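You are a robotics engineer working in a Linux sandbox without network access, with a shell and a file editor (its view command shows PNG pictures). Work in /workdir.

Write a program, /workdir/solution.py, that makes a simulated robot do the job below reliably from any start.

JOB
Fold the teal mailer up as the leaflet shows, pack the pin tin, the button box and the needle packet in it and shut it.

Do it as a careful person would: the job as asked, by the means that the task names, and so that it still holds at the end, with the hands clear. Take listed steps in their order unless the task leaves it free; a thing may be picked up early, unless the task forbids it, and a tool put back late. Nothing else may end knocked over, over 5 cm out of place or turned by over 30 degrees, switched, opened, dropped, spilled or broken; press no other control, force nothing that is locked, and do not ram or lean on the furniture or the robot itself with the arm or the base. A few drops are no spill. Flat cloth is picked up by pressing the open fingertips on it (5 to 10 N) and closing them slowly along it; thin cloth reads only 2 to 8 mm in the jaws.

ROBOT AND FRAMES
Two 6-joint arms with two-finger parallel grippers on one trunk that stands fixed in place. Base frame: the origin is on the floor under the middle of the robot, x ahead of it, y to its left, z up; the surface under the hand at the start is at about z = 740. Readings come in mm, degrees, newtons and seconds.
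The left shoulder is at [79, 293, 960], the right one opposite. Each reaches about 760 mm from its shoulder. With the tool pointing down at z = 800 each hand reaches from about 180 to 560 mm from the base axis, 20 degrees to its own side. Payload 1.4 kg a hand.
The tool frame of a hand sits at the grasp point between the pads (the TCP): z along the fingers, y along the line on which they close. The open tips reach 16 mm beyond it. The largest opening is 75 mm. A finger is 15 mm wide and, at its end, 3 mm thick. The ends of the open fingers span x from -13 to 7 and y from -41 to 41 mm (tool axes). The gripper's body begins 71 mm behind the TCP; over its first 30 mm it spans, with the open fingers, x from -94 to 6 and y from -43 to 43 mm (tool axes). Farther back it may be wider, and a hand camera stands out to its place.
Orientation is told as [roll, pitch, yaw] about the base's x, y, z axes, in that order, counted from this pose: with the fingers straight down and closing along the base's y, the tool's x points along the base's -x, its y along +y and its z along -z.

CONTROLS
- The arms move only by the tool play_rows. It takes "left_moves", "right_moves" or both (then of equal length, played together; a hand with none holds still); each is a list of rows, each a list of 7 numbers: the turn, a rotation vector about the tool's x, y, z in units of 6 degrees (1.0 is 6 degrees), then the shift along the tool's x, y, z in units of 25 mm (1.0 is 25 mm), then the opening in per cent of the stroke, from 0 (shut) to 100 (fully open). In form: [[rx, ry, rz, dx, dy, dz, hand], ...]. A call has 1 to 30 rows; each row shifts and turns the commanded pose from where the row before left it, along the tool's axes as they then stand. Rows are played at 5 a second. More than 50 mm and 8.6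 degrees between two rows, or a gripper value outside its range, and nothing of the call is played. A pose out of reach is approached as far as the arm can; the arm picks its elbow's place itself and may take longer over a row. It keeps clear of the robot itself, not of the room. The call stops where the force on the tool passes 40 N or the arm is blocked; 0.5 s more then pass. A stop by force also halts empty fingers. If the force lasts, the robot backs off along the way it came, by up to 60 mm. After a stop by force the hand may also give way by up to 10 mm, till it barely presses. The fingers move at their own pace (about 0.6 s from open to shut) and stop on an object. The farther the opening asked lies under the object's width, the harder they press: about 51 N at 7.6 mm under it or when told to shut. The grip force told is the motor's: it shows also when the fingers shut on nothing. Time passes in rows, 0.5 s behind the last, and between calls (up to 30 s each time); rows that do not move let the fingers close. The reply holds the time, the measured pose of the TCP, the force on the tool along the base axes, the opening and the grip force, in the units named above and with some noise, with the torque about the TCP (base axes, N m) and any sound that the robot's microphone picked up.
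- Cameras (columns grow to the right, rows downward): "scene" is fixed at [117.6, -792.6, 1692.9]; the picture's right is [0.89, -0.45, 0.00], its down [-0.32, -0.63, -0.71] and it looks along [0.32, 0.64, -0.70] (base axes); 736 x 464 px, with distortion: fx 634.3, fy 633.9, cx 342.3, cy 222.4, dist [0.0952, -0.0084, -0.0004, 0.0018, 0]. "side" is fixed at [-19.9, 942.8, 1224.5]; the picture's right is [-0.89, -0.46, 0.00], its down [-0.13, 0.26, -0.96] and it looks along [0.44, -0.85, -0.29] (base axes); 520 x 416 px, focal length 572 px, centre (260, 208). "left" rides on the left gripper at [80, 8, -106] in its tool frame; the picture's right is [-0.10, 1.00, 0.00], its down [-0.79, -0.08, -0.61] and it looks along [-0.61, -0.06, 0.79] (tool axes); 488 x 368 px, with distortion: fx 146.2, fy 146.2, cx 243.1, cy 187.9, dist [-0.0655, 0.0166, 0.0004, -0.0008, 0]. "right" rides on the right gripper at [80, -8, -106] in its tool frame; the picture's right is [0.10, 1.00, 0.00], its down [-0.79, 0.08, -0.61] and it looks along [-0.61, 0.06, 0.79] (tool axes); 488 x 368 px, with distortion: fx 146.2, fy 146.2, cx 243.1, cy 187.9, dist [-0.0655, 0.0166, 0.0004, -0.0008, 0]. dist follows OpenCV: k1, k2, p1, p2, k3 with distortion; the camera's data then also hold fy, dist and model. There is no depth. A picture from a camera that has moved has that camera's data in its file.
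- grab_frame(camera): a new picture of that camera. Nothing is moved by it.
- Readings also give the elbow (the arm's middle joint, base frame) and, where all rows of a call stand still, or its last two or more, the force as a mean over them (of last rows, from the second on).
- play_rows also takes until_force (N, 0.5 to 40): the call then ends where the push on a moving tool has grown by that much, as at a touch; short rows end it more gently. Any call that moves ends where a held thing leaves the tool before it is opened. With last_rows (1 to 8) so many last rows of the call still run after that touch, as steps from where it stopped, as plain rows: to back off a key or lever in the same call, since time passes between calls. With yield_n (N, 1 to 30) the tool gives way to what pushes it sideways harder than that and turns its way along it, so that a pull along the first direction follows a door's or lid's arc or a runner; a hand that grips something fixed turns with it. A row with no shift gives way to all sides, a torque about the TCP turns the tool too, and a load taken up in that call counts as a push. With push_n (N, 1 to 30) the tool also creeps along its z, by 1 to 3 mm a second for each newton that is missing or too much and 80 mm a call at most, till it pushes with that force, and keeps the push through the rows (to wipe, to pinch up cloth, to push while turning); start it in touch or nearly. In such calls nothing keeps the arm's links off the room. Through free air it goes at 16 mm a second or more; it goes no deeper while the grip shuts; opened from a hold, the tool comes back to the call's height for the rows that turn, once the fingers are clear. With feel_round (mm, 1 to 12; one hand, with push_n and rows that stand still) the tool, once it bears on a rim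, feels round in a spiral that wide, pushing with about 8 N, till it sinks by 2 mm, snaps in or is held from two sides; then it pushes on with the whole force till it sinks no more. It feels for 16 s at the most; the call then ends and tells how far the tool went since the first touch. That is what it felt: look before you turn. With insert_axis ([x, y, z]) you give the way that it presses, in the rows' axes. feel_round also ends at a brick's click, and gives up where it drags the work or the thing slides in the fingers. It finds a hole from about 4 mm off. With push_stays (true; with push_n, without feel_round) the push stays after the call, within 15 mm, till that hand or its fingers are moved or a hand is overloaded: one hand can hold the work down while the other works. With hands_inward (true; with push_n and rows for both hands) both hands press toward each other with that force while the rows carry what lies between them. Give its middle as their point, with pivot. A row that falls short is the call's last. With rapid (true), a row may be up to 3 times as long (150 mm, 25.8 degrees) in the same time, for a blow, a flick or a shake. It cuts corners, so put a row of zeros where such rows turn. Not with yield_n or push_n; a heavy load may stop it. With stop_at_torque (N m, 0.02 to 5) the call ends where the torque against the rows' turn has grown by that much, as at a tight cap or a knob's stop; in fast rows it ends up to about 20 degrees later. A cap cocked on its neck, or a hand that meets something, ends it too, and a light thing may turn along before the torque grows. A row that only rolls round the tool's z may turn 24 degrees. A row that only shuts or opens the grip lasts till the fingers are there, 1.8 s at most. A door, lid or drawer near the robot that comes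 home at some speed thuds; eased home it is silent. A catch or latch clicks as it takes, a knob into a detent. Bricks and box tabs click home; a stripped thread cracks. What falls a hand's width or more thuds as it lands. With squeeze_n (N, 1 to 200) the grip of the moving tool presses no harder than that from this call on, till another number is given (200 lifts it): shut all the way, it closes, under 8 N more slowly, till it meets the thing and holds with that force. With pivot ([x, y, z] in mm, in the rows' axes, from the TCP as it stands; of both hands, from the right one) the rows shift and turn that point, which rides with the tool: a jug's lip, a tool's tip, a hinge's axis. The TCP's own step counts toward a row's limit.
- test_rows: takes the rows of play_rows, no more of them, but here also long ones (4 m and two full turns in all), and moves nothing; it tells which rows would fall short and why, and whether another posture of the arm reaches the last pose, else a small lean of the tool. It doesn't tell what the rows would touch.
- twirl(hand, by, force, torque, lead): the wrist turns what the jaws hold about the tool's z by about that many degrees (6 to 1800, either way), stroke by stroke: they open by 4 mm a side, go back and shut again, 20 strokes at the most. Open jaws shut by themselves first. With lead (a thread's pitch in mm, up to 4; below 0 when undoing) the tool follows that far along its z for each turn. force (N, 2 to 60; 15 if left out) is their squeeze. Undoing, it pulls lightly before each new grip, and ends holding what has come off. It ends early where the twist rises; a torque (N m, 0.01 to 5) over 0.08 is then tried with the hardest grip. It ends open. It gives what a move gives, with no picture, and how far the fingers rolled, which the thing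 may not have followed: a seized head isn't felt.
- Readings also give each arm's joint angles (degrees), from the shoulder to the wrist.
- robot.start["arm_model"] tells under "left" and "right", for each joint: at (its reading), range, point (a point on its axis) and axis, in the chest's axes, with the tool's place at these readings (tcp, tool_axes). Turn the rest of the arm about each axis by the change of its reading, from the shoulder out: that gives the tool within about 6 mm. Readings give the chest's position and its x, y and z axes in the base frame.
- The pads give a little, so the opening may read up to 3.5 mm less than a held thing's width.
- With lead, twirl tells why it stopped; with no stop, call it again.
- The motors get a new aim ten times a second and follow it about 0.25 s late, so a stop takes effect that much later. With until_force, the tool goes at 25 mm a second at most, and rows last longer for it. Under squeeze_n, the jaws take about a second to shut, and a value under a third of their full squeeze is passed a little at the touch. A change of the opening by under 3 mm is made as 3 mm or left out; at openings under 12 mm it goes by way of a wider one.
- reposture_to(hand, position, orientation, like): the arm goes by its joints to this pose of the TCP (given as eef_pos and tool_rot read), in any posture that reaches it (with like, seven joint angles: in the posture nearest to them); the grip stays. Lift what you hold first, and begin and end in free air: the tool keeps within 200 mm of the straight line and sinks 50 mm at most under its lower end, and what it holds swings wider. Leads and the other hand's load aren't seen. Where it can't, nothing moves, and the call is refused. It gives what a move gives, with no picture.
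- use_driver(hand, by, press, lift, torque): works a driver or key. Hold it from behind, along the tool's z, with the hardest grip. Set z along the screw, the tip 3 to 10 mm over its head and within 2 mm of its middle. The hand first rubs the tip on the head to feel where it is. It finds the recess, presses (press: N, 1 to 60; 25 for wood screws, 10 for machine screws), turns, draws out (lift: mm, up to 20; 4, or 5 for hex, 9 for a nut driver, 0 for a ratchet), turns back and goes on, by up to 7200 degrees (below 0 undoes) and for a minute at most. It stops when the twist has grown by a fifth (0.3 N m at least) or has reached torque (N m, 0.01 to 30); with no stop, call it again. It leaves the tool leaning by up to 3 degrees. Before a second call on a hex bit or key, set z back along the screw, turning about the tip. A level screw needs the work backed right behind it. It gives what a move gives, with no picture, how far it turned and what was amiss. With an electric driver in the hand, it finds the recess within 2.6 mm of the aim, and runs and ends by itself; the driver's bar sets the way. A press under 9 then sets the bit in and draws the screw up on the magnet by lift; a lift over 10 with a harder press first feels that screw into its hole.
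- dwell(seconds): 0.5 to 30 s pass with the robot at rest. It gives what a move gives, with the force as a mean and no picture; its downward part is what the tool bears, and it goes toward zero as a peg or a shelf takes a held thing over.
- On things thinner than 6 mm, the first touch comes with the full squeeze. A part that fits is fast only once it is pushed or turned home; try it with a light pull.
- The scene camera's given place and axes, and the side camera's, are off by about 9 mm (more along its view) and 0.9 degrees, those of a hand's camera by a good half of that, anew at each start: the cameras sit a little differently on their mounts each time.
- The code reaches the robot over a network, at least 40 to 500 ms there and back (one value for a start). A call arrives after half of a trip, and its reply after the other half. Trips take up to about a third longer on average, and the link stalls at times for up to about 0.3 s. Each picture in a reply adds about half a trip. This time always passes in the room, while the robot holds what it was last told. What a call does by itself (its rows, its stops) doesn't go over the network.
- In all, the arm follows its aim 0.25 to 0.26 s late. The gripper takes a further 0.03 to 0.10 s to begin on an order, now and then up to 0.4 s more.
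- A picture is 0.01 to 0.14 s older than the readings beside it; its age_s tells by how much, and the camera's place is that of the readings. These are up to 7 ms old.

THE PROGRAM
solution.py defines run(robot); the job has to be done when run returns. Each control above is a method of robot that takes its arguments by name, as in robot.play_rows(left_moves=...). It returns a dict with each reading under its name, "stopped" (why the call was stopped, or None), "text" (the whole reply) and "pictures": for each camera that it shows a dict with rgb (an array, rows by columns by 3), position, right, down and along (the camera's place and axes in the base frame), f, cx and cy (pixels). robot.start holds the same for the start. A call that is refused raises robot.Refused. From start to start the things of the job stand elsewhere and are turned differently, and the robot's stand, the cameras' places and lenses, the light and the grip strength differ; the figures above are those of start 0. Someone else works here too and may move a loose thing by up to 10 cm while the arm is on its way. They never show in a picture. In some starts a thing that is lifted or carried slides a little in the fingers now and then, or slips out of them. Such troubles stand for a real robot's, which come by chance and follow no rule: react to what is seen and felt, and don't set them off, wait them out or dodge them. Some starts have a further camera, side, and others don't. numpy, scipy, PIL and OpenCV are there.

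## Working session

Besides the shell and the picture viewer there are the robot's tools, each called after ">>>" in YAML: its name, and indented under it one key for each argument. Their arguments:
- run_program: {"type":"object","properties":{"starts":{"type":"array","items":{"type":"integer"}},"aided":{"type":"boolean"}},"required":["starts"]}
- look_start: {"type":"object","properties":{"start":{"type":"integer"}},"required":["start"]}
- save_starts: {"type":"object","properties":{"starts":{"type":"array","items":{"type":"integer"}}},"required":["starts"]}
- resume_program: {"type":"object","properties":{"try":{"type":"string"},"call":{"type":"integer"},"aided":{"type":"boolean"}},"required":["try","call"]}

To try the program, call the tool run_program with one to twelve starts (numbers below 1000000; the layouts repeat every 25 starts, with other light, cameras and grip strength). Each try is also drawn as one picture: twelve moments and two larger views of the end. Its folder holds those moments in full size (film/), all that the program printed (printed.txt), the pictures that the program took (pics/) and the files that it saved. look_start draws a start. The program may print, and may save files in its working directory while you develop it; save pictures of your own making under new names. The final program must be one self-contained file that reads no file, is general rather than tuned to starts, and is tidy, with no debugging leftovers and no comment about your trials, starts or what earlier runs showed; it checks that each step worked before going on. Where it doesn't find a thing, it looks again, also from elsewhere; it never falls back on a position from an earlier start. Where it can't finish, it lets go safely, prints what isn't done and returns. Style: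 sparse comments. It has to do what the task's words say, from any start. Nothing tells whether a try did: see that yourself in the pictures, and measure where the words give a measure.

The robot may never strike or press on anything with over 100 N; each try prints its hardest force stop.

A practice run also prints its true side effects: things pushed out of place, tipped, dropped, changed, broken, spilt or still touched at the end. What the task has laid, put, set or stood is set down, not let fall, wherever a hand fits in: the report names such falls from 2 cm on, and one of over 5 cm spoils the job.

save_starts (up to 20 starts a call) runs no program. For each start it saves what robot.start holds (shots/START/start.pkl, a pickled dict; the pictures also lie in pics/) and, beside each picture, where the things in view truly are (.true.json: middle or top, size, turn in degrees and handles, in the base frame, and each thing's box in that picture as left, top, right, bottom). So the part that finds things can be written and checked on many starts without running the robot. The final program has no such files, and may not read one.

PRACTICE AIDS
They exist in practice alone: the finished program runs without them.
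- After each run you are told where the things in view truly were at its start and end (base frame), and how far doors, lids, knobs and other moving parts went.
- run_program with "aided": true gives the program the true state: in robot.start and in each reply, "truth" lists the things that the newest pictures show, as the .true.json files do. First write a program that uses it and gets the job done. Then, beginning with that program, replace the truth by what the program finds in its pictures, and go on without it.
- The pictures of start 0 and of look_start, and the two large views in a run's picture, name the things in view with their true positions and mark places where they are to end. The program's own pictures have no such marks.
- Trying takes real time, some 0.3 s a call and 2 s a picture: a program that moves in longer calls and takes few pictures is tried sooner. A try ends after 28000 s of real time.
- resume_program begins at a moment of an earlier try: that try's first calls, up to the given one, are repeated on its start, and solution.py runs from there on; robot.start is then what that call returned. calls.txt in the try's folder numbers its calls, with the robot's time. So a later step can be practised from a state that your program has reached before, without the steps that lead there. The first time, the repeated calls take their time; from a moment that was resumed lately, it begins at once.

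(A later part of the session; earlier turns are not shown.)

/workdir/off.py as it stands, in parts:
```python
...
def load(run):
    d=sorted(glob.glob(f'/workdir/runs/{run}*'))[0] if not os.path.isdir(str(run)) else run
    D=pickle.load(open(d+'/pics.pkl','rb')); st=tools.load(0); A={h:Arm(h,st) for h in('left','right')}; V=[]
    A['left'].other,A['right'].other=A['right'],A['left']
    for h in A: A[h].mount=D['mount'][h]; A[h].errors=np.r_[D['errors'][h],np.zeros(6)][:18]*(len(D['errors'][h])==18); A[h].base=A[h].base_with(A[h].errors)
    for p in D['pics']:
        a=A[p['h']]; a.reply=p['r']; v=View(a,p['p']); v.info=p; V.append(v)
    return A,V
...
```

>>> run_program:
  starts: [44,45,47,48,49,25,60,61]
  aided: true

```text
start 44: the program ran to its end; ended at 1302 s after 509 calls; force stops 0; side effects: none; picture: runs/078_start44/film.png
truly, at the start (base frame, mm): teal mailer middle [406.0, -288.0, 741.0], turned -95.0 degrees; pin tin middle [434.0, 97.0, 748.0], turned 75.0 degrees; teal mailer inside top [410.0, -289.0, 743.0], turned -95.0 degrees; button box middle [483.0, -28.0, 748.0], turned 54.0 degrees; needle packet middle [566.0, 94.0, 748.0], turned 17.0 degrees; teal mailer front wall middle [333.0, -282.0, 741.0], turned to 0.0 degrees (shut 90.0, open 0.0); teal mailer right front ear middle [326.0, -377.0, 741.0], turned to -0.0 degrees (shut 90.0, open 0.0); teal mailer right outer wall middle [398.0, -394.0, 741.0], turned to -0.0 degrees (shut 90.0, open 0.0); teal mailer left front ear middle [341.0, -188.0, 741.0], turned to -0.0 degrees (shut 90.0, open 0.0); teal mailer back wall middle [480.0, -294.0, 741.0], turned to -0.0 degrees (shut 90.0, open 0.0); teal mailer right wall top middle [395.0,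 -425.0, 741.0], turned to -0.0 degrees (shut 90.0, open 0.0); teal mailer left outer wall middle [414.0, -183.0, 741.0], turned to -0.0 degrees (shut 90.0, open 0.0); teal mailer right back ear middle [471.0, -389.0, 741.0], turned to 0.0 degrees (shut 90.0, open 0.0); teal mailer right inner wall middle [393.0, -455.0, 741.0], turned to -0.0 degrees (shut 90.0, open 0.0); teal mailer left wall top middle [417.0, -152.0, 741.0], turned to -0.0 degrees (shut 90.0, open 0.0); teal mailer left back ear middle [486.0, -199.0, 741.0], turned to 0.0 degrees (shut 90.0, open 0.0)
truly, at the end (base frame, mm): teal mailer middle [401.0, -75.0, 741.0], turned 103.0 degrees; pin tin middle [427.0, -98.0, 751.0], turned 104.0 degrees; teal mailer inside top [397.0, -76.0, 743.0], turned 103.0 degrees; button box middle [415.0, -43.0, 751.0], turned 104.0 degrees; needle packet middle [375.0, -79.0, 751.0], turned -76.0 degrees; ribbon reel middle [354.0, -545.0, 778.0], turned 0.0 degrees; ribbon reel middle [408.0, -545.0, 778.0], turned 0.0 degrees; ribbon reel middle [462.0, -545.0, 778.0], turned 0.0 degrees; teal mailer right wall top middle [384.0, -2.0, 796.0], turned to 91.4 degrees (shut 90.0, open 0.0); teal mailer right outer wall middle [384.0, 1.0, 769.0], turned to 89.5 degrees (shut 90.0, open 0.0); teal mailer right back ear middle [359.0, -8.0, 767.0], turned to 89.4 degrees (shut 90.0, open 0.0); teal mailer right inner wall middle [385.0, -6.0, 770.0], turned to 87.8 degrees (shut 90.0, open 0.0); teal mailer right front ear middle [411.0, 4.0, 768.0], turned to 89.4 degrees (shut 90.0, open 0.0); teal mailer right lid wing middle [385.0, -12.0, 775.0], turned to 94.5 degrees (shut 90.0, open 0.0); reel holder middle [462.0, -545.0, 747.0], turned 0.0 degrees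; ribbon reel middle [516.0, -545.0, 778.0], turned 0.0 degrees
truly, parts that move: teal mailer front wall turns from 90 (shut) to 0 (open) degrees: 0 at the start, -0.1 to 142 on the way, 89.1 at the end; teal mailer right front ear turns from 90 (shut) to 0 (open) degrees: -0 at the start, -16 to 152.9 on the way, 89.4 at the end; teal mailer right outer wall turns from 90 (shut) to 0 (open) degrees: -0 at the start, -0 to 90.5 on the way, 89.5 at the end; teal mailer left front ear turns from 90 (shut) to 0 (open) degrees: -0 at the start, -16 to 156.1 on the way, 89.4 at the end; teal mailer back wall turns from 90 (shut) to 0 (open) degrees: -0 at the start, -0.6 to 155.6 on the way, 91.3 at the end; teal mailer right wall top turns from 90 (shut) to 0 (open) degrees: -0 at the start, -0 to 97.9 on the way, 91.4 at the end; teal mailer left outer wall turns from 90 (shut) to 0 (open) degrees: -0 at the start, -0 to 90.5 on the way, 89.5 at the end; teal mailer right back ear turns from 90 (shut) to 0 (open) degrees: 0 at the start, -61.2 to 153.2 on the way, 89.4 at the end

start 45: the program ran to its end; ended at 1122 s after 498 calls; force stops 0; side effects: parcel buttons on the floor; picture: runs/078_start45/film.png
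truly, at the start (base frame, mm): teal mailer middle [470.0, -203.0, 741.0], turned -172.0 degrees; pin tin middle [488.0, 73.0, 748.0], turned -140.0 degrees; teal mailer inside top [470.0, -207.0, 743.0], turned -172.0 degrees; button box middle [402.0, -15.0, 748.0], turned 167.0 degrees; needle packet middle [607.0, -18.0, 748.0], turned 140.0 degrees; teal mailer right back ear middle [385.0, -288.0, 741.0], turned to 0.0 degrees (shut 90.0, open 0.0); teal mailer right outer wall middle [365.0, -217.0, 741.0], turned to -0.0 degrees (shut 90.0, open 0.0); teal mailer right wall top middle [334.0, -222.0, 741.0], turned to -0.0 degrees (shut 90.0, open 0.0); teal mailer right inner wall middle [304.0, -226.0, 741.0], turned to -0.0 degrees (shut 90.0, open 0.0); teal mailer right lid wing middle [404.0, -360.0, 741.0], turned to 0.0 degrees (shut 90.0, open 0.0); teal mailer back wall middle [480.0, -277.0, 741.0], turned to -0.0 degrees (shut 90.0, open 0.0); teal mailer right front ear middle [366.0, -144.0, 741.0], turned to -0.0 degrees (shut 90.0, open 0.0); teal mailer lid middle [489.0, -348.0, 741.0], turned to -0.0 degrees (shut 90.0, open 0.0); teal mailer front wall middle [460.0, -130.0, 741.0], turned to 0.0 degrees (shut 90.0, open 0.0); teal mailer tuck flap middle [499.0, -416.0, 741.0], turned to -0.0 degrees (shut 90.0, open 0.0); teal mailer left back ear middle [574.0, -262.0, 741.0], turned to 0.0 degrees (shut 90.0, open 0.0)
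truly, at the end (base frame, mm): teal mailer middle [390.0, -65.0, 741.0], turned 86.0 degrees; pin tin middle [407.0, -92.0, 751.0], turned 86.0 degrees; teal mailer inside top [386.0, -65.0, 743.0], turned 86.0 degrees; button box middle [388.0, 495.0, 8.0], turned -130.0 degrees; needle packet middle [337.0, 92.0, 748.0], turned 89.0 degrees; teal mailer right lid wing middle [316.0, 26.0, 828.0], turned to -1.2 degrees (shut 90.0, open 0.0); teal mailer right wall top middle [395.0, 10.0, 796.0], turned to 92.7 degrees (shut 90.0, open 0.0); ribbon reel middle [354.0, -595.0, 778.0], turned 0.0 degrees; teal mailer right back ear middle [368.0, 11.0, 768.0], turned to 89.4 degrees (shut 90.0, open 0.0); ribbon reel middle [408.0, -595.0, 778.0], turned 0.0 degrees; teal mailer right outer wall middle [395.0, 13.0, 769.0], turned to 89.5 degrees (shut 90.0, open 0.0); teal mailer tuck flap middle [262.0, -57.0, 876.0], turned to 0.1 degrees (shut 90.0, open 0.0); teal mailer right inner wall middle [394.0, 6.0, 769.0], turned to 86.5 degrees (shut 90.0, open 0.0); teal mailer lid middle [311.0, -60.0, 828.0], turned to -44.6 degrees (shut 90.0, open 0.0); teal mailer right front ear middle [421.0, 8.0, 767.0], turned to 89.4 degrees (shut 90.0, open 0.0); ribbon reel middle [462.0, -595.0, 778.0], turned 0.0 degrees
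truly, parts that move: teal mailer right back ear turns from 90 (shut) to 0 (open) degrees: 0 at the start, -67.6 to 150.5 on the way, 89.4 at the end; teal mailer right outer wall turns from 90 (shut) to 0 (open) degrees: -0 at the start, -0 to 90.5 on the way, 89.5 at the end; teal mailer right wall top turns from 90 (shut) to 0 (open) degrees: -0 at the start, -0 to 98.2 on the way, 92.7 at the end; teal mailer right inner wall turns from 90 (shut) to 0 (open) degrees: -0 at the start, -0 to 111.1 on the way, 86.5 at the end; teal mailer right lid wing turns from 90 (shut) to 0 (open) degrees: 0 at the start, -1.5 to 0.4 on the way, -1.2 at the end; teal mailer back wall turns from 90 (shut) to 0 (open) degrees: -0 at the start, -0.1 to 157.6 on the way, 89.4 at the end; teal mailer right front ear turns from 90 (shut) to 0 (open) degrees: -0 at the start, -11.7 to 150.9 on the way, 89.4 at the end; teal mailer lid turns from 90 (shut) to 0 (open) degrees: -0 at the start, -82.9 to 33.9 on the way, -44.6 at the end

start 47: the program ran to its end; ended at 1104 s after 429 calls; force stops 0; side effects: none; picture: runs/078_start47/film.png
truly, at the start (base frame, mm): teal mailer middle [457.0, -170.0, 741.0], turned -162.0 degrees; pin tin middle [467.0, 137.0, 748.0], turned 54.0 degrees; teal mailer inside top [458.0, -174.0, 743.0], turned -162.0 degrees; button box middle [502.0, 27.0, 748.0], turned 113.0 degrees; needle packet middle [600.0, 129.0, 748.0], turned 18.0 degrees; teal mailer right outer wall middle [356.0, -203.0, 741.0], turned to -0.0 degrees (shut 90.0, open 0.0); teal mailer right wall top middle [327.0, -213.0, 741.0], turned to -0.0 degrees (shut 90.0, open 0.0); teal mailer right back ear middle [389.0, -269.0, 741.0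], turned to 0.0 degrees (shut 90.0, open 0.0); teal mailer right inner wall middle [298.0, -222.0, 741.0], turned to -0.0 degrees (shut 90.0, open 0.0); teal mailer right front ear middle [344.0, -131.0, 741.0], turned to -0.0 degrees (shut 90.0, open 0.0); teal mailer back wall middle [480.0, -241.0, 741.0], turned to -0.0 degrees (shut 90.0, open 0.0); teal mailer front wall middle [434.0, -100.0, 741.0], turned to 0.0 degrees (shut 90.0, open 0.0); teal mailer right lid wing middle [420.0, -336.0, 741.0], turned to 0.0 degrees (shut 90.0, open 0.0); teal mailer lid middle [503.0, -309.0, 741.0], turned to -0.0 degrees (shut 90.0, open 0.0); teal mailer left back ear middle [570.0, -209.0, 741.0], turned to 0.0 degrees (shut 90.0, open 0.0); teal mailer left outer wall middle [557.0, -137.0, 741.0], turned to -0.0 degrees (shut 90.0, open 0.0)
truly, at the end (base frame, mm): teal mailer middle [401.0, -77.0, 741.0], turned 106.0 degrees; pin tin middle [427.0, -100.0, 751.0], turned 105.0 degrees; teal mailer inside top [397.0, -79.0, 743.0], turned 106.0 degrees; button box middle [412.0, -46.0, 751.0], turned 107.0 degrees; needle packet middle [380.0, -89.0, 751.0], turned -73.0 degrees; ribbon reel middle [404.0, -545.0, 778.0], turned 0.0 degrees; ribbon reel middle [458.0, -545.0, 778.0], turned 0.0 degrees; teal mailer right wall top middle [380.0, -5.0, 796.0], turned to 92.6 degrees (shut 90.0, open 0.0); teal mailer right outer wall middle [379.0, -2.0, 769.0], turned to 89.5 degrees (shut 90.0, open 0.0); teal mailer right front ear middle [406.0, 2.0, 768.0], turned to 89.4 degrees (shut 90.0, open 0.0); teal mailer right inner wall middle [381.0, -9.0, 770.0], turned to 86.7 degrees (shut 90.0, open 0.0); teal mailer right back ear middle [355.0, -12.0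, 767.0], turned to 89.4 degrees (shut 90.0, open 0.0); teal mailer right lid wing middle [382.0, -15.0, 775.0], turned to 93.8 degrees (shut 90.0, open 0.0); ribbon reel middle [512.0, -545.0, 778.0], turned 0.0 degrees; reel holder middle [512.0, -545.0, 747.0], turned 0.0 degrees; teal mailer lid middle [401.0, -77.0, 795.0], turned to 90.7 degrees (shut 90.0, open 0.0)
truly, parts that move: teal mailer right outer wall turns from 90 (shut) to 0 (open) degrees: -0 at the start, -0 to 90.5 on the way, 89.5 at the end; teal mailer right wall top turns from 90 (shut) to 0 (open) degrees: -0 at the start, -0 to 98.3 on the way, 92.6 at the end; teal mailer right back ear turns from 90 (shut) to 0 (open) degrees: 0 at the start, -59.2 to 156.7 on the way, 89.4 at the end; teal mailer right inner wall turns from 90 (shut) to 0 (open) degrees: -0 at the start, -0 to 111.1 on the way, 86.7 at the end; teal mailer right front ear turns from 90 (shut) to 0 (open) degrees: -0 at the start, -19.1 to 155.2 on the way, 89.4 at the end; teal mailer back wall turns from 90 (shut) to 0 (open) degrees: -0 at the start, -0.1 to 154.9 on the way, 91.3 at the end; teal mailer front wall turns from 90 (shut) to 0 (open) degrees: 0 at the start, 0 to 143.1 on the way, 89.1 at the end; teal mailer right lid wing turns from 90 (shut) to 0 (open) degrees: 0 at the start, 0 to 157.7 on the way, 93.8 at the end

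start 48: the program ran to its end; ended at 1323 s after 480 calls; force stops 0; side effects: none; picture: runs/078_start48/film.png
truly, at the start (base frame, mm): teal mailer middle [429.0, -176.0, 741.0], turned 155.0 degrees; pin tin middle [507.0, 139.0, 748.0], turned 54.0 degrees; teal mailer inside top [428.0, -180.0, 743.0], turned 155.0 degrees; button box middle [471.0, 53.0, 748.0], turned -19.0 degrees; needle packet middle [317.0, 81.0, 748.0], turned -117.0 degrees; teal mailer right back ear middle [313.0, -202.0, 741.0], turned to 0.0 degrees (shut 90.0, open 0.0); teal mailer right outer wall middle [333.0, -132.0, 741.0], turned to -0.0 degrees (shut 90.0, open 0.0); teal mailer back wall middle [398.0, -244.0, 741.0], turned to -0.0 degrees (shut 90.0, open 0.0); teal mailer right wall top middle [305.0, -119.0, 741.0], turned to -0.0 degrees (shut 90.0, open 0.0); teal mailer right lid wing middle [289.0, -273.0, 741.0], turned to 0.0 degrees (shut 90.0, open 0.0); teal mailer right inner wall middle [278.0, -106.0, 741.0], turned to -0.0 degrees (shut 90.0, open 0.0); teal mailer right front ear middle [374.0, -71.0, 741.0], turned to -0.0 degrees (shut 90.0, open 0.0); teal mailer lid middle [368.0, -309.0, 741.0], turned to -0.0 degrees (shut 90.0, open 0.0); teal mailer front wall middle [460.0, -109.0, 741.0], turned to 0.0 degrees (shut 90.0, open 0.0); teal mailer left back ear middle [485.0, -282.0, 741.0], turned to 0.0 degrees (shut 90.0, open 0.0); teal mailer left outer wall middle [526.0, -221.0, 741.0], turned to -0.0 degrees (shut 90.0, open 0.0)
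truly, at the end (base frame, mm): teal mailer middle [408.0, -37.0, 741.0], turned 105.0 degrees; pin tin middle [436.0, -61.0, 751.0], turned 105.0 degrees; teal mailer inside top [404.0, -38.0, 743.0], turned 105.0 degrees; button box middle [422.0, -7.0, 751.0], turned -75.0 degrees; needle packet middle [386.0, -46.0, 751.0], turned -76.0 degrees; ribbon reel middle [354.0, -495.0, 778.0], turned 0.0 degrees; ribbon reel middle [408.0, -495.0, 778.0], turned 0.0 degrees; ribbon reel middle [462.0, -495.0, 778.0], turned 0.0 degrees; teal mailer right wall top middle [388.0, 36.0, 796.0], turned to 91.6 degrees (shut 90.0, open 0.0); reel holder middle [462.0, -495.0, 747.0], turned 0.0 degrees; teal mailer right outer wall middle [388.0, 39.0, 769.0], turned to 89.5 degrees (shut 90.0, open 0.0); teal mailer right front ear middle [414.0, 43.0, 768.0], turned to 89.4 degrees (shut 90.0, open 0.0); teal mailer right back ear middle [363.0, 29.0, 767.0], turned to 89.4 degrees (shut 90.0, open 0.0); teal mailer right inner wall middle [389.0, 32.0, 770.0], turned to 87.6 degrees (shut 90.0, open 0.0); teal mailer right lid wing middle [390.0, 26.0, 775.0], turned to 93.8 degrees (shut 90.0, open 0.0); ribbon reel middle [516.0, -495.0, 778.0], turned 0.0 degrees
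truly, parts that move: teal mailer right back ear turns from 90 (shut) to 0 (open) degrees: 0 at the start, -43.7 to 149.8 on the way, 89.4 at the end; teal mailer right outer wall turns from 90 (shut) to 0 (open) degrees: -0 at the start, -0 to 90.5 on the way, 89.5 at the end; teal mailer back wall turns from 90 (shut) to 0 (open) degrees: -0 at the start, -0.1 to 150.6 on the way, 91.3 at the end; teal mailer right wall top turns from 90 (shut) to 0 (open) degrees: -0 at the start, -0 to 95.1 on the way, 91.6 at the end; teal mailer right lid wing turns from 90 (shut) to 0 (open) degrees: 0 at the start, 0 to 157.6 on the way, 93.8 at the end; teal mailer right inner wall turns from 90 (shut) to 0 (open) degrees: -0 at the start, -0 to 108.9 on the way, 87.6 at the end; teal mailer right front ear turns from 90 (shut) to 0 (open) degrees: -0 at the start, -27.9 to 153.4 on the way, 89.4 at the end; teal mailer lid turns from 90 (shut) to 0 (open) degrees: -0 at the start, -95.6 to 91.5 on the way, 90.6 at the end

start 49: the program ran to its end; ended at 1144 s after 429 calls; force stops 0; side effects: none; picture: runs/078_start49/film.png
truly, at the start (base frame, mm): teal mailer middle [302.0, -162.0, 741.0], turned -77.0 degrees; pin tin middle [380.0, 11.0, 748.0], turned 112.0 degrees; teal mailer inside top [306.0, -162.0, 743.0], turned -77.0 degrees; button box middle [401.0, 101.0, 748.0], turned -17.0 degrees; needle packet middle [510.0, 155.0, 748.0], turned -135.0 degrees; teal mailer left inner wall middle [265.0, 0.0, 741.0], turned to -0.0 degrees (shut 90.0, open 0.0); teal mailer left wall top middle [272.0, -29.0, 741.0], turned to -0.0 degrees (shut 90.0, open 0.0); teal mailer front wall middle [230.0, -179.0, 741.0], turned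 to 0.0 degrees (shut 90.0, open 0.0); teal mailer back wall middle [374.0, -146.0, 741.0], turned to -0.0 degrees (shut 90.0, open 0.0); teal mailer left back ear middle [352.0, -54.0, 741.0], turned to 0.0 degrees (shut 90.0, open 0.0); teal mailer left outer wall middle [278.0, -59.0, 741.0], turned to -0.0 degrees (shut 90.0, open 0.0); teal mailer left front ear middle [210.0, -86.0, 741.0], turned to -0.0 degrees (shut 90.0, open 0.0); teal mailer right outer wall middle [325.0, -266.0, 741.0], turned to -0.0 degrees (shut 90.0, open 0.0); teal mailer right front ear middle [252.0, -271.0, 741.0], turned to -0.0 degrees (shut 90.0, open 0.0); teal mailer right back ear middle [393.0, -239.0, 741.0], turned to 0.0 degrees (shut 90.0, open 0.0); teal mailer left lid wing middle [425.0, -46.0, 741.0], turned to 0.0 degrees (shut 90.0, open 0.0)
truly, at the end (base frame, mm): teal mailer middle [391.0, -140.0, 741.0], turned 87.0 degrees; pin tin middle [372.0, 187.0, 748.0], turned -180.0 degrees; teal mailer inside top [387.0, -140.0, 743.0], turned 87.0 degrees; button box middle [447.0, 188.0, 748.0], turned 0.0 degrees; needle packet middle [523.0, 186.0, 748.0], turned 179.0 degrees; teal mailer left lid wing middle [306.0, -222.0, 829.0], turned to 0.3 degrees (shut 90.0, open 0.0); ribbon reel middle [362.0, -495.0, 778.0], turned 0.0 degrees; ribbon reel middle [308.0, -495.0, 778.0], turned 0.0 degrees; teal mailer left inner wall middle [382.0, -307.0, 744.0], turned to 0.5 degrees (shut 90.0, open 0.0); ribbon reel middle [416.0, -495.0, 778.0], turned 0.0 degrees; ribbon reel middle [254.0, -495.0, 778.0], turned 0.0 degrees; teal mailer left wall top middle [384.0, -277.0, 742.0], turned to 0.8 degrees (shut 90.0, open 0.0); reel holder middle [362.0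, -495.0, 747.0], turned 0.0 degrees; teal mailer left back ear middle [359.0, -213.0, 769.0], turned to 90.4 degrees (shut 90.0, open 0.0); teal mailer left outer wall middle [386.0, -246.0, 742.0], turned to 0.9 degrees (shut 90.0, open 0.0); teal mailer left front ear middle [416.0, -223.0, 768.0], turned to 70.9 degrees (shut 90.0, open 0.0)
truly, parts that move: teal mailer left inner wall turns from 90 (shut) to 0 (open) degrees: -0 at the start, -0 to 0.6 on the way, 0.5 at the end; teal mailer left wall top turns from 90 (shut) to 0 (open) degrees: -0 at the start, -0 to 1 on the way, 0.8 at the end; teal mailer front wall turns from 90 (shut) to 0 (open) degrees: 0 at the start, 0 to 145 on the way, 87.5 at the end; teal mailer back wall turns from 90 (shut) to 0 (open) degrees: -0 at the start, -0 to 153.2 on the way, 86.4 at the end; teal mailer left back ear turns from 90 (shut) to 0 (open) degrees: 0 at the start, -53.3 to 152.5 on the way, 90.4 at the end; teal mailer left outer wall turns from 90 (shut) to 0 (open) degrees: -0 at the start, -0.1 to 4.8 on the way, 0.9 at the end; teal mailer left front ear turns from 90 (shut) to 0 (open) degrees: -0 at the start, -24.3 to 153.9 on the way, 70.9 at the end; teal mailer right outer wall turns from 90 (shut) to 0 (open) degrees: -0 at the start, -0.1 to 90.5 on the way, 3.5 at the end

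start 25: the program ran to its end; ended at 1227 s after 525 calls; force stops 0; side effects: none; picture: runs/078_start25/film.png
truly, at the start (base frame, mm): teal mailer middle [440.0, -161.0, 741.0], turned -28.0 degrees; pin tin middle [525.0, 182.0, 748.0], turned -11.0 degrees; teal mailer inside top [442.0, -157.0, 743.0], turned -28.0 degrees; button box middle [343.0, 78.0, 748.0], turned -169.0 degrees; needle packet middle [424.0, 98.0, 748.0], turned 112.0 degrees; teal mailer left front ear middle [322.0, -181.0, 741.0], turned to -0.0 degrees (shut 90.0, open 0.0); teal mailer left wall top middle [319.0, -97.0, 741.0], turned to -0.0 degrees (shut 90.0, open 0.0); teal mailer left outer wall middle [346.0, -111.0, 741.0], turned to -0.0 degrees (shut 90.0, open 0.0); teal mailer left inner wall middle [292.0, -83.0, 741.0], turned to -0.0 degrees (shut 90.0, open 0.0); teal mailer left back ear middle [390.0, -52.0, 741.0], turned to 0.0 degrees (shut 90.0, open 0.0); teal mailer front wall middle [406.0, -226.0, 741.0], turned to 0.0 degrees (shut 90.0, open 0.0); teal mailer back wall middle [474.0, -95.0, 741.0], turned to -0.0 degrees (shut 90.0, open 0.0); teal mailer left lid wing middle [431.0, 9.0, 741.0], turned to 0.0 degrees (shut 90.0, open 0.0); teal mailer right front ear middle [491.0, -269.0, 741.0], turned to -0.0 degrees (shut 90.0, open 0.0); teal mailer lid middle [508.0, -31.0, 741.0], turned to -0.0 degrees (shut 90.0, open 0.0); teal mailer right outer wall middle [534.0, -210.0, 741.0], turned to -0.0 degrees (shut 90.0, open 0.0)
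truly, at the end (base frame, mm): teal mailer middle [400.0, -29.0, 741.0], turned 106.0 degrees; pin tin middle [426.0, -51.0, 751.0], turned -73.0 degrees; teal mailer inside top [396.0, -30.0, 743.0], turned 106.0 degrees; button box middle [412.0, 3.0, 751.0], turned 107.0 degrees; needle packet middle [376.0, -32.0, 751.0], turned 106.0 degrees; ribbon reel middle [404.0, -495.0, 778.0], turned 0.0 degrees; ribbon reel middle [458.0, -495.0, 778.0], turned 0.0 degrees; teal mailer right wall top middle [379.0, 44.0, 796.0], turned to 91.7 degrees (shut 90.0, open 0.0); teal mailer right outer wall middle [378.0, 47.0, 769.0], turned to 89.5 degrees (shut 90.0, open 0.0); teal mailer right front ear middle [404.0, 51.0, 768.0], turned to 89.4 degrees (shut 90.0, open 0.0); teal mailer right inner wall middle [380.0, 40.0, 770.0], turned to 87.6 degrees (shut 90.0, open 0.0); teal mailer right back ear middle [354.0, 36.0, 767.0], turned to 89.4 degrees (shut 90.0, open 0.0); teal mailer right lid wing middle [380.0, 34.0, 775.0], turned to 94.0 degrees (shut 90.0, open 0.0); ribbon reel middle [512.0, -495.0, 778.0], turned 0.0 degrees; reel holder middle [512.0, -495.0, 747.0], turned 0.0 degrees; ribbon reel middle [566.0, -495.0, 778.0], turned 0.0 degrees
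truly, parts that move: teal mailer left front ear turns from 90 (shut) to 0 (open) degrees: -0 at the start, -27.9 to 155.1 on the way, 89.4 at the end; teal mailer left wall top turns from 90 (shut) to 0 (open) degrees: -0 at the start, -0.3 to 99 on the way, 92.4 at the end; teal mailer left outer wall turns from 90 (shut) to 0 (open) degrees: -0 at the start, -0.1 to 90.5 on the way, 89.5 at the end; teal mailer left inner wall turns from 90 (shut) to 0 (open) degrees: -0 at the start, -0 to 109.7 on the way, 86.8 at the end; teal mailer left back ear turns from 90 (shut) to 0 (open) degrees: 0 at the start, -58.8 to 150.4 on the way, 89.4 at the end; teal mailer front wall turns from 90 (shut) to 0 (open) degrees: 0 at the start, 0 to 146.8 on the way, 89.1 at the end; teal mailer back wall turns from 90 (shut) to 0 (open) degrees: -0 at the start, -0.1 to 154.8 on the way, 91.3 at the end; teal mailer left lid wing turns from 90 (shut) to 0 (open) degrees: 0 at the start, -0.3 to 158.2 on the way, 93.9 at the end

start 60: the program ran to its end; ended at 1158 s after 482 calls; force stops 0; side effects: none; picture: runs/078_start60/film.png
truly, at the start (base frame, mm): teal mailer middle [388.0, -100.0, 741.0], turned 113.0 degrees; pin tin middle [315.0, 134.0, 748.0], turned 119.0 degrees; teal mailer inside top [384.0, -101.0, 743.0], turned 113.0 degrees; button box middle [391.0, 140.0, 748.0], turned -92.0 degrees; needle packet middle [627.0, 169.0, 748.0], turned -75.0 degrees; teal mailer left back ear middle [357.0, -215.0, 741.0], turned to 0.0 degrees (shut 90.0, open 0.0); teal mailer back wall middle [319.0, -128.0, 741.0], turned to -0.0 degrees (shut 90.0, open 0.0); teal mailer left outer wall middle [429.0, -198.0, 741.0], turned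 to -0.0 degrees (shut 90.0, open 0.0); teal mailer left lid wing middle [286.0, -236.0, 741.0], turned to 0.0 degrees (shut 90.0, open 0.0); teal mailer left wall top middle [440.0, -226.0, 741.0], turned to -0.0 degrees (shut 90.0, open 0.0); teal mailer lid middle [253.0, -156.0, 741.0], turned to -0.0 degrees (shut 90.0, open 0.0); teal mailer left inner wall middle [452.0, -254.0, 741.0], turned to -0.0 degrees (shut 90.0, open 0.0); teal mailer left front ear middle [491.0, -160.0, 741.0], turned to -0.0 degrees (shut 90.0, open 0.0); teal mailer front wall middle [456.0, -72.0, 741.0], turned to 0.0 degrees (shut 90.0, open 0.0); teal mailer right back ear middle [285.0, -40.0, 741.0], turned to 0.0 degrees (shut 90.0, open 0.0); teal mailer right outer wall middle [347.0, -2.0, 741.0], turned to -0.0 degrees (shut 90.0, open 0.0)
truly, at the end (base frame, mm): teal mailer middle [401.0, -27.0, 741.0], turned 103.0 degrees; pin tin middle [425.0, -49.0, 751.0], turned 102.0 degrees; teal mailer inside top [397.0, -28.0, 743.0], turned 103.0 degrees; button box middle [413.0, 9.0, 751.0], turned -74.0 degrees; needle packet middle [379.0, -30.0, 751.0], turned 106.0 degrees; ribbon reel middle [354.0, -495.0, 778.0], turned 0.0 degrees; ribbon reel middle [408.0, -495.0, 778.0], turned 0.0 degrees; ribbon reel middle [462.0, -495.0, 778.0], turned 0.0 degrees; teal mailer right wall top middle [384.0, 46.0, 796.0], turned to 91.6 degrees (shut 90.0, open 0.0); teal mailer right outer wall middle [383.0, 50.0, 769.0], turned to 89.5 degrees (shut 90.0, open 0.0); teal mailer right back ear middle [359.0, 40.0, 767.0], turned to 89.4 degrees (shut 90.0, open 0.0); reel holder middle [462.0, -495.0, 747.0], turned 0.0 degrees; teal mailer right inner wall middle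 [385.0, 43.0, 770.0], turned to 87.7 degrees (shut 90.0, open 0.0); teal mailer right front ear middle [410.0, 52.0, 768.0], turned to 89.4 degrees (shut 90.0, open 0.0); teal mailer right lid wing middle [385.0, 37.0, 775.0], turned to 93.5 degrees (shut 90.0, open 0.0); ribbon reel middle [516.0, -495.0, 778.0], turned 0.0 degrees
truly, parts that move: teal mailer left back ear turns from 90 (shut) to 0 (open) degrees: 0 at the start, -72.1 to 152.4 on the way, 89.4 at the end; teal mailer back wall turns from 90 (shut) to 0 (open) degrees: -0 at the start, -0.1 to 159 on the way, 91.4 at the end; teal mailer left outer wall turns from 90 (shut) to 0 (open) degrees: -0 at the start, -0 to 90.5 on the way, 89.5 at the end; teal mailer left lid wing turns from 90 (shut) to 0 (open) degrees: 0 at the start, 0 to 157.2 on the way, 93.4 at the end; teal mailer left wall top turns from 90 (shut) to 0 (open) degrees: -0 at the start, -0 to 99.4 on the way, 93.1 at the end; teal mailer lid turns from 90 (shut) to 0 (open) degrees: -0 at the start, -95.1 to 91.5 on the way, 90.9 at the end; teal mailer left inner wall turns from 90 (shut) to 0 (open) degrees: -0 at the start, -0 to 110.5 on the way, 86 at the end; teal mailer left front ear turns from 90 (shut) to 0 (open) degrees: -0 at the start, -18.5 to 153.3 on the way, 89.4 at the end

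start 61: the program ran to its end; ended at 1163 s after 490 calls; force stops 1, the hardest at 40 N; side effects: none; picture: runs/078_start61/film.png
truly, at the start (base frame, mm): teal mailer middle [499.0, -168.0, 741.0], turned 163.0 degrees; pin tin middle [420.0, 9.0, 748.0], turned -71.0 degrees; teal mailer inside top [498.0, -172.0, 743.0], turned 163.0 degrees; button box middle [669.0, 85.0, 748.0], turned 61.0 degrees; needle packet middle [543.0, -24.0, 748.0], turned 9.0 degrees; teal mailer right back ear middle [387.0, -209.0, 741.0], turned to 0.0 degrees (shut 90.0, open 0.0); teal mailer right lid wing middle [373.0, -283.0, 741.0], turned to 0.0 degrees (shut 90.0, open 0.0); teal mailer right wall top middle [368.0, -128.0, 741.0], turned to -0.0 degrees (shut 90.0, open 0.0); teal mailer right inner wall middle [340.0, -119.0, 741.0], turned to -0.0 degrees (shut 90.0, open 0.0); teal mailer right outer wall middle [398.0, -137.0, 741.0], turned to -0.0 degrees (shut 90.0, open 0.0); teal mailer back wall middle [478.0, -239.0, 741.0], turned to -0.0 degrees (shut 90.0, open 0.0); teal mailer lid middle [456.0, -308.0, 741.0], turned to -0.0 degrees (shut 90.0, open 0.0); teal mailer right front ear middle [430.0, -71.0, 741.0], turned to -0.0 degrees (shut 90.0, open 0.0); teal mailer tuck flap middle [436.0, -374.0, 741.0], turned to -0.0 degrees (shut 90.0, open 0.0); teal mailer front wall middle [521.0, -98.0, 741.0], turned to 0.0 degrees (shut 90.0, open 0.0); teal mailer left lid wing middle [539.0, -333.0, 741.0], turned to 0.0 degrees (shut 90.0, open 0.0)
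truly, at the end (base frame, mm): teal mailer middle [393.0, -77.0, 741.0], turned 105.0 degrees; pin tin middle [421.0, -100.0, 751.0], turned -74.0 degrees; teal mailer inside top [389.0, -78.0, 743.0], turned 105.0 degrees; button box middle [407.0, -47.0, 751.0], turned -75.0 degrees; needle packet middle [371.0, -82.0, 751.0], turned -75.0 degrees; ribbon reel middle [404.0, -545.0, 778.0], turned 0.0 degrees; ribbon reel middle [458.0, -545.0, 778.0], turned 0.0 degrees; teal mailer right wall top middle [373.0, -4.0, 796.0], turned to 90.8 degrees (shut 90.0, open 0.0); teal mailer right outer wall middle [373.0, -1.0, 769.0], turned to 89.5 degrees (shut 90.0, open 0.0); teal mailer right front ear middle [400.0, 2.0, 768.0], turned to 89.4 degrees (shut 90.0, open 0.0); teal mailer right inner wall middle [374.0, -8.0, 770.0], turned to 88.5 degrees (shut 90.0, open 0.0); teal mailer right back ear middle [349.0, -11.0, 767.0], turned to 89.4 degrees (shut 90.0, open 0.0); teal mailer right lid wing middle [375.0, -14.0, 775.0], turned to 93.7 degrees (shut 90.0, open 0.0); ribbon reel middle [512.0, -545.0, 778.0], turned 0.0 degrees; reel holder middle [512.0, -545.0, 747.0], turned 0.0 degrees; teal mailer lid middle [393.0, -77.0, 795.0], turned to 90.9 degrees (shut 90.0, open 0.0)
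truly, parts that move: teal mailer right back ear turns from 90 (shut) to 0 (open) degrees: 0 at the start, -53.8 to 149.5 on the way, 89.4 at the end; teal mailer right lid wing turns from 90 (shut) to 0 (open) degrees: 0 at the start, 0 to 157.7 on the way, 93.7 at the end; teal mailer right wall top turns from 90 (shut) to 0 (open) degrees: -0 at the start, -0 to 97.9 on the way, 90.8 at the end; teal mailer right inner wall turns from 90 (shut) to 0 (open) degrees: -0 at the start, -0 to 110.5 on the way, 88.5 at the end; teal mailer right outer wall turns from 90 (shut) to 0 (open) degrees: -0 at the start, -0.1 to 90.6 on the way, 89.5 at the end; teal mailer back wall turns from 90 (shut) to 0 (open) degrees: -0 at the start, -0.1 to 153.3 on the way, 91.3 at the end; teal mailer lid turns from 90 (shut) to 0 (open) degrees: -0 at the start, -93 to 91.5 on the way, 90.9 at the end; teal mailer right front ear turns from 90 (shut) to 0 (open) degrees: -0 at the start, -19 to 158.5 on the way, 89.4 at the end
```

```bash
cd /workdir; for s in 44 47 48 25 60 61; do echo "== $s"; grep -E -B1 "!!|STOP|Trace|Error" runs/078_start$s/log.txt | cut -c1-260; done
```

```text
== 44
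  look l #63 404,-78,103 err 3.0,-2.9,0.5 mv 2 lid 82/91 tuck 88/89
!! The mailer is folded, packed and shut.
== 47
  look l #56 403,-78,107 err 1.9,-1.4,0.6 mv 4 lid 80/91 tuck 88/89
!! The mailer is folded, packed and shut.
== 48
  look l #60 409,-39,106 err 1.1,-2.4,0.7 mv 1 lid 88/91 tuck 88/89
!! The mailer is folded, packed and shut.
== 25
  look l #63 399,-30,107 err -0.7,-1.5,1.1 mv 0 lid 82/91 tuck 89/89
!! The mailer is folded, packed and shut.
== 60
  look l #62 402,-31,104 err 1.3,-3.6,1.3 mv 1 lid 81/91 tuck 88/89
!! The mailer is folded, packed and shut.
== 61
  look r #22 448,-65,165 err -0.0,0.4,-0.5 mv 1 back -1/0 lid 1
   STOP 123 ['stops so far: 1, the hardest at 40 N', 'stopped in row 6 (left hand): the force on the tool passed its limit at 40 N (the readings are from after the stop); the commanded pose is now the measured one'] qL 30,74,42,54,60,18 qR -15,18,120,25,42,10
!! Could not fold the back wall: stopped in row 6 (left hand): the force on the tool passed its limit at 40 N (the readings are from after the stop); the commanded pose is now the measured one.
--
  look l #62 394,-80,105 err 0.9,-2.6,0.2 mv 1 lid 89/91 tuck 88/89
!! The mailer is folded, packed and shut.
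```

```bash
cd /workdir && echo 45; sed -n '/^\[13\]/,$p' runs/078_start45/log.txt | cut -c1-260; echo 49; sed -n '/^\[7\]/,$p' runs/078_start49/log.txt | cut -c1-260
```

```text
45
[13] place the mailer for packing t=874 call=391 F18
[14] pack the pin tin t=884 call=395 F2
  look l #43 390,-67,87 err 0.4,-1.9,0.6 mv 2
  pick pin 492,76,39 err 4.7,0.9,0 z748 tilt0 w 33.1
  inside pin True -27,-18 / -26,-19,10 y0 t0
[15] pack the button box t=924 call=413 F5
  look l #47 391,-65,87 err 0.5,0.5,1.0 mv 2
  locate but 400,88,0 err 12.0,-407.0,-50 z8 tilt0 in box 153,-1,6
!! Could not pack the button box: the button box is not to be seen.
  look l #55 391,-66,86 err 1.3,-0.9,0.4 mv 2
  locate but 400,88,0 err 12.0,-407.0,-50 z8 tilt0 in box 154,1,6
!! Could not pack the button box: the button box is not to be seen.
  look l #63 391,-66,87 err 0.7,-1.1,0.5 mv 1
  locate but 400,88,0 err 12.0,-407.0,-50 z8 tilt0 in box 154,0,6
!! Could not pack the button box: the button box is not to be seen.
  look l #71 391,-67,86 err 0.6,-1.9,0.5 mv 1
  locate but 400,88,0 err 12.0,-407.0,-50 z8 tilt0 in box 155,0,6
!! Could not pack the button box: the button box is not to be seen.
cut at 1121.6 498
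49
[7] fold the right front ear t=508 call=193 F30
  carry l 381,-66,90
  look l #28 381,-67,89 err -0.9,-1.0,-0.7 mv 2
  look r #29 382,-64,89 err -0.3,0.6,0.2 mv 3
  push lag -0.2
  look r #30 380,-63,89 err -1.5,1.6,-0.3 mv 2 front 83/86 fear- 94/92
[8] fold the right back ear t=591 call=223 F13
  push lag 0.1
  look r #31 380,-63,89 err -1.0,1.5,-0.3 mv 0 back 75/75 bear- 91/91
[9] fold the left back ear t=628 call=235 F11
  carry l 406,-76,90
  look r #32 406,-78,90 err -1.2,1.4,-0.1 mv 2
  look l #33 405,-81,90 err -1.4,-1.5,0.0 mv 4
  push lag -1.3
  look l #34 404,-82,90 err -1.2,-1.7,0.0 mv 1 back 77/77 bear+ 95/92
[10] fold the left front ear t=705 call=262 F10
  carry r 404,-96,94
  look l #35 405,-96,95 err -1.5,-0.3,0.1 mv 0
  push lag -0.6
  look l #36 402,-99,96 err -1.8,-2.1,0.5 mv 4 front 85/86 fear+ 90/91
[11] roll and lock the left side wall t=757 call=279 F11
  carry r 394,-134,90
  look l #37 394,-134,90 err -1.2,-0.7,0.1 mv 0
  look l #38 392,-131,89 err -0.9,1.0,-0.1 mv 3 back 85/88 bear+ 95/87
  left 306
  look l #39 388,-134,89 err -2.1,-2.1,0.3 mv 5 owal+ 88/90 wtop+ 100/70 iwal+ 92/108
!! Could not roll and lock the left side wall: the side wall does not lock.
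   STOP 321 ['left hand out of reach, approached as far as the arm can: row 9 (row 9: joint 4 at its end (1 is at the shoulder); short by 8.0 mm and 0.0 degrees)'] qL 42,53,38,88,87,87 qR 4,45,96,43,38,-83
  look r #40 393,-137,87 err -0.7,1.5,-0.5 mv 6 owal+ 88 wtop+ 93/70 iwal+ 92/106 fear- 91/74
  look l #41+ 392,-138,88 err -1.5,-1.2,-0.2 mv 2 owal+ 87/51 wtop+ 93/53 iwal+ 92/63 fear- 91/48
  left 354
!! Could not roll and lock the left side wall: the side wall does not lock.
   STOP 361 ['left hand out of reach, approached as far as the arm can: row 8 (row 8: joint 4 at its end (1 is at the shoulder); short by 8.0 mm and 0.0 degrees)'] qL 42,57,34,88,88,86 qR 2,44,98,40,41,-82
  look r #43 394,-139,87 err -0.0,1.3,-0.1 mv 2 bear+ 95/86 owal+ 25 wtop+ 80 iwal+ 87/6 fear- 91/71
  look l #44 391,-139,88 err -1.3,0.7,0.7 mv 3 bear+ 95/86 fear- 91/71
  look l #45 392,-140,87 err 0.1,0.2,0.5 mv 2 fear+ 89/98 owal+ 5 wtop+ 77 iwal+ 89 fear- 91/71
!! Could not roll and lock the left side wall: the side wall springs open.
  look r #46 393,-141,87 err 1.0,-0.9,-0.2 mv 1 owal+ -2 fear- 91/71
  look l #47 393,-139,87 err 0.2,0.8,0.2 mv 2 fear+ 89/99 fear- 91/71
  look l #48 391,-140,87 err -2.0,-0.6,-0.2 mv 2 back 84/88 fear- 91/71
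  look l #49 388,-142,87 err -2.9,-1.7,-0.1 mv 4 fear+ 89/96 owal+ 40 wtop+ 100 iwal+ 99 fear- 91/71
!! Could not roll and lock the left side wall: the side wall springs open.
cut at 1144.0 429
```

```bash
cd /workdir && sed -n '1,/^\[7\]/p' runs/078_start45/log.txt | cut -c1-220; python3 - <<'E'
import pickle
d=pickle.load(open('/workdir/runs/078_start45/pics.pkl','rb'))
last=None
for i,p in enumerate(d['pics']):
    b={k:[round(x) for x in v[:4]] for k,v in p['items'].items() if 'button' in k}
    if b!=last: print(i,p['call'],b); last=b
E
grep -n -i "thud\|heard" runs/078_start45/log.txt | head
```

```text
[0] find the mailer t=0 call=0 F1
  survey | 470,-203,188 err -0.0,-0.4,-0.3 | table | 250,886,130,-572 | 489,72,39 err 0.9,-0.8,-1 z748 tilt0 | 402,-18,-13 err -0.5,-3.0,0 z748 tilt0 | 608,-19,-40 err 0.9,-1.3,-0 z748 tilt0
[1] put the pin tin aside t=78 call=31 F4
[2] put the button box aside t=78 call=31 F0
  pick but 404,-15,-13 err 2.0,-0.2,0 z748 tilt0 w 32.5
[3] put the needle packet aside t=105 call=42 F3
  pick nee 611,-18,-40 err 2.3,-1.9,1 z748 tilt0 w 24.5
[4] lay the blank out t=126 call=53 F2
  blank 470,-203,188 err -0.1,-0.3,-0.2
  blank 459,-113,181 err 1.9,-0.6,-0.6
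  blank 434,-94,176 err 0.7,-0.3,0.4
  blank 428,-88,175 err 1.6,0.9,-0.4
  blank 422,-86,181 err 2.3,-1.7,-0.1
  blank 420,-81,181 err 2.2,-1.3,-0.3
  blank 415,-79,181 err 0.5,1.5,0.1
[5] fold the back wall t=317 call=155 F19
  look l #23 413,-81,181 err -0.9,-1.0,-0.3 mv 3
  look r #24 415,-80,181 err 1.2,-0.2,-0.2 mv 2
  look r #25 413,-81,181 err 0.2,-1.2,-0.3 mv 2 back 10/8 lid 8/11
  push lag -1.3
  look l #26 412,-84,181 err -0.1,-0.9,-0.4 mv 3 back 92/93 lid -40/-45 bear+ -28/-37 bear- -31/-37
[6] fold the front wall t=411 call=192 F23
  look l #27 413,-89,181 err 2.5,2.6,0.2 mv 6 front 45/46 lid -46
  push lag 1.0
  look l #28 415,-92,181 err 3.9,0.1,0.1 mv 3 front 80/83 fear+ -10/-1
[7] fold the right front ear t=488 call=223 F28
0 3 {'button box': [402, -15, 748, 167]}
15 44 {'button box': [401, 88, 748, 180]}
37 307 {'button box': [388, 495, 8, -130]}
48:    305 heard: thud
56:    339 heard: click
62:    379 heard: click
```

View /workdir/runs/078_start45/film.png

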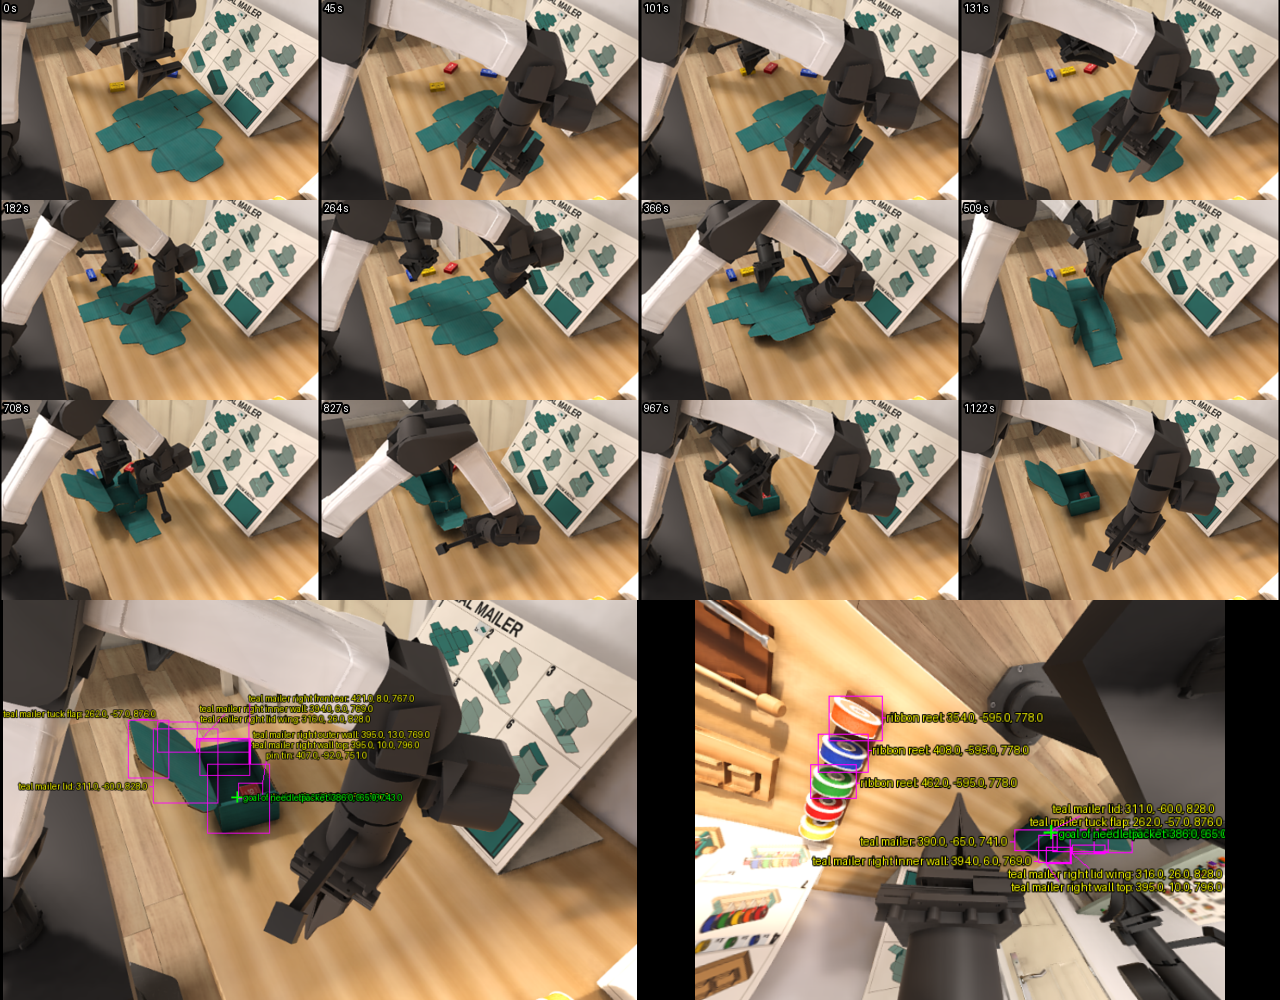

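```bash
cd /workdir && sed -n '/^\[9\]/,/^\[12\]/p' runs/078_start45/log.txt | cut -c1-200; awk '$1>=296 && $1<=310' runs/078_start45/trace.txt | cut -c1-200; sed -n '296,308p' runs/078_start45/calls.txt | cut -c1-200
```

```text
[9] fold the left back ear t=571 call=254 F12
  carry l 403,-188,90
  look r #32 403,-190,89 err 0.7,-0.1,-0.6 mv 3 fear+ -8/-1
  carry r 429,-231,76
  look l #33 427,-234,76 err 1.4,-0.3,0.2 mv 3
  push lag -1.6
  look l #34 425,-237,76 err -1.1,-2.9,-0.2 mv 4 back 73/75 bear+ 92/89
[10] fold the left front ear t=647 call=284 F12
  carry r 410,-186,86
  look l #35 411,-185,87 err 1.8,-0.2,0.5 mv 2
  push lag 0.7
  look l #36 410,-186,87 err 0.7,-0.5,-0.1 mv 1 front 81/86 fear+ 90/90
[11] roll and lock the left side wall t=689 call=301 F10
  carry r 410,-80,91
    305 heard: thud
  look l #37 406,-81,91 err 0.6,-0.5,0.1 mv 5
  look l #38 402,-80,90 err 0.3,-1.1,-0.1 mv 3 back 88/90
  left 328
  left 334
  left 335
  left 336
  left 337
    339 heard: click
  look l #39 399,-76,89 err 2.0,0.8,0.4 mv 5 front 81/88 lid -36 owal+ 87/90 wtop+ 100/84 iwal+ 92/95
[12] roll and lock the right side wall t=790 call=351 F21
296 push:1354 l 57,-22,14 d4,6,-7 F2,3,1 w0.0 fear+=134
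297 push:1354 l 52,-29,14 d4,8,-7 F1,3,1 w0.0 fear+=150
298 fold_ear:1593
299 fold_ear:1595 l 145,-23,126 d4,2,-4 F-0,0,-2 w0.0 fear+=90
300 travel:816 l 10,48,202 d4,2,-6 F1,1,-2 w0.0
302 travel:816 l 314,96,166 d3,-1,2 F-1,-3,0 w0.0
303 carry:1329 l 311,98,163 d1,2,-1 F0,-1,0 w0.0 r -23,-46,36 d1,1,1 F1,-1,-1 w2.5 box0,3,0,1
304 carry:1330 r 86,-41,35 d2,3,-0 F-1,2,0 w2.5 box106,9,4,1
305 bear_down:1315 l 212,78,163 d0,2,-1 F1,0,-0 w0.0 r -26,-43,31 d10,-1,8 F1,0,7 w2.5
306 travel:816 l 3,29,201 d-1,3,-1 F-1,-1,0 w0.0
308 travel:816 l 75,34,112 d-0,2,0 F-1,-0,-1 w26.0 r -25,-48,31 d10,-1,8 F-0,-0,8 w2.5
309 square_back_wall:1608 l 76,33,31 d1,1,-1 F1,0,0 w26.0
310 grip_card:1286 l 78,33,31 d3,1,-1 F-3,-2,1 w2.4 r -25,-46,30 d10,1,8 F1,-0,7 w2.5 box2,3,-1,0
296 670.7 s play_rows
297 671.7 s play_rows
298 680.3 s dwell
299 685.0 s play_rows
300 689.2 s play_rows
301 689.3 s grab_frame
302 694.2 s play_rows
303 695.6 s play_rows
304 698.4 s play_rows
305 700.0 s play_rows
306 703.3 s play_rows
307 703.4 s grab_frame
308 705.9 s play_rows
```

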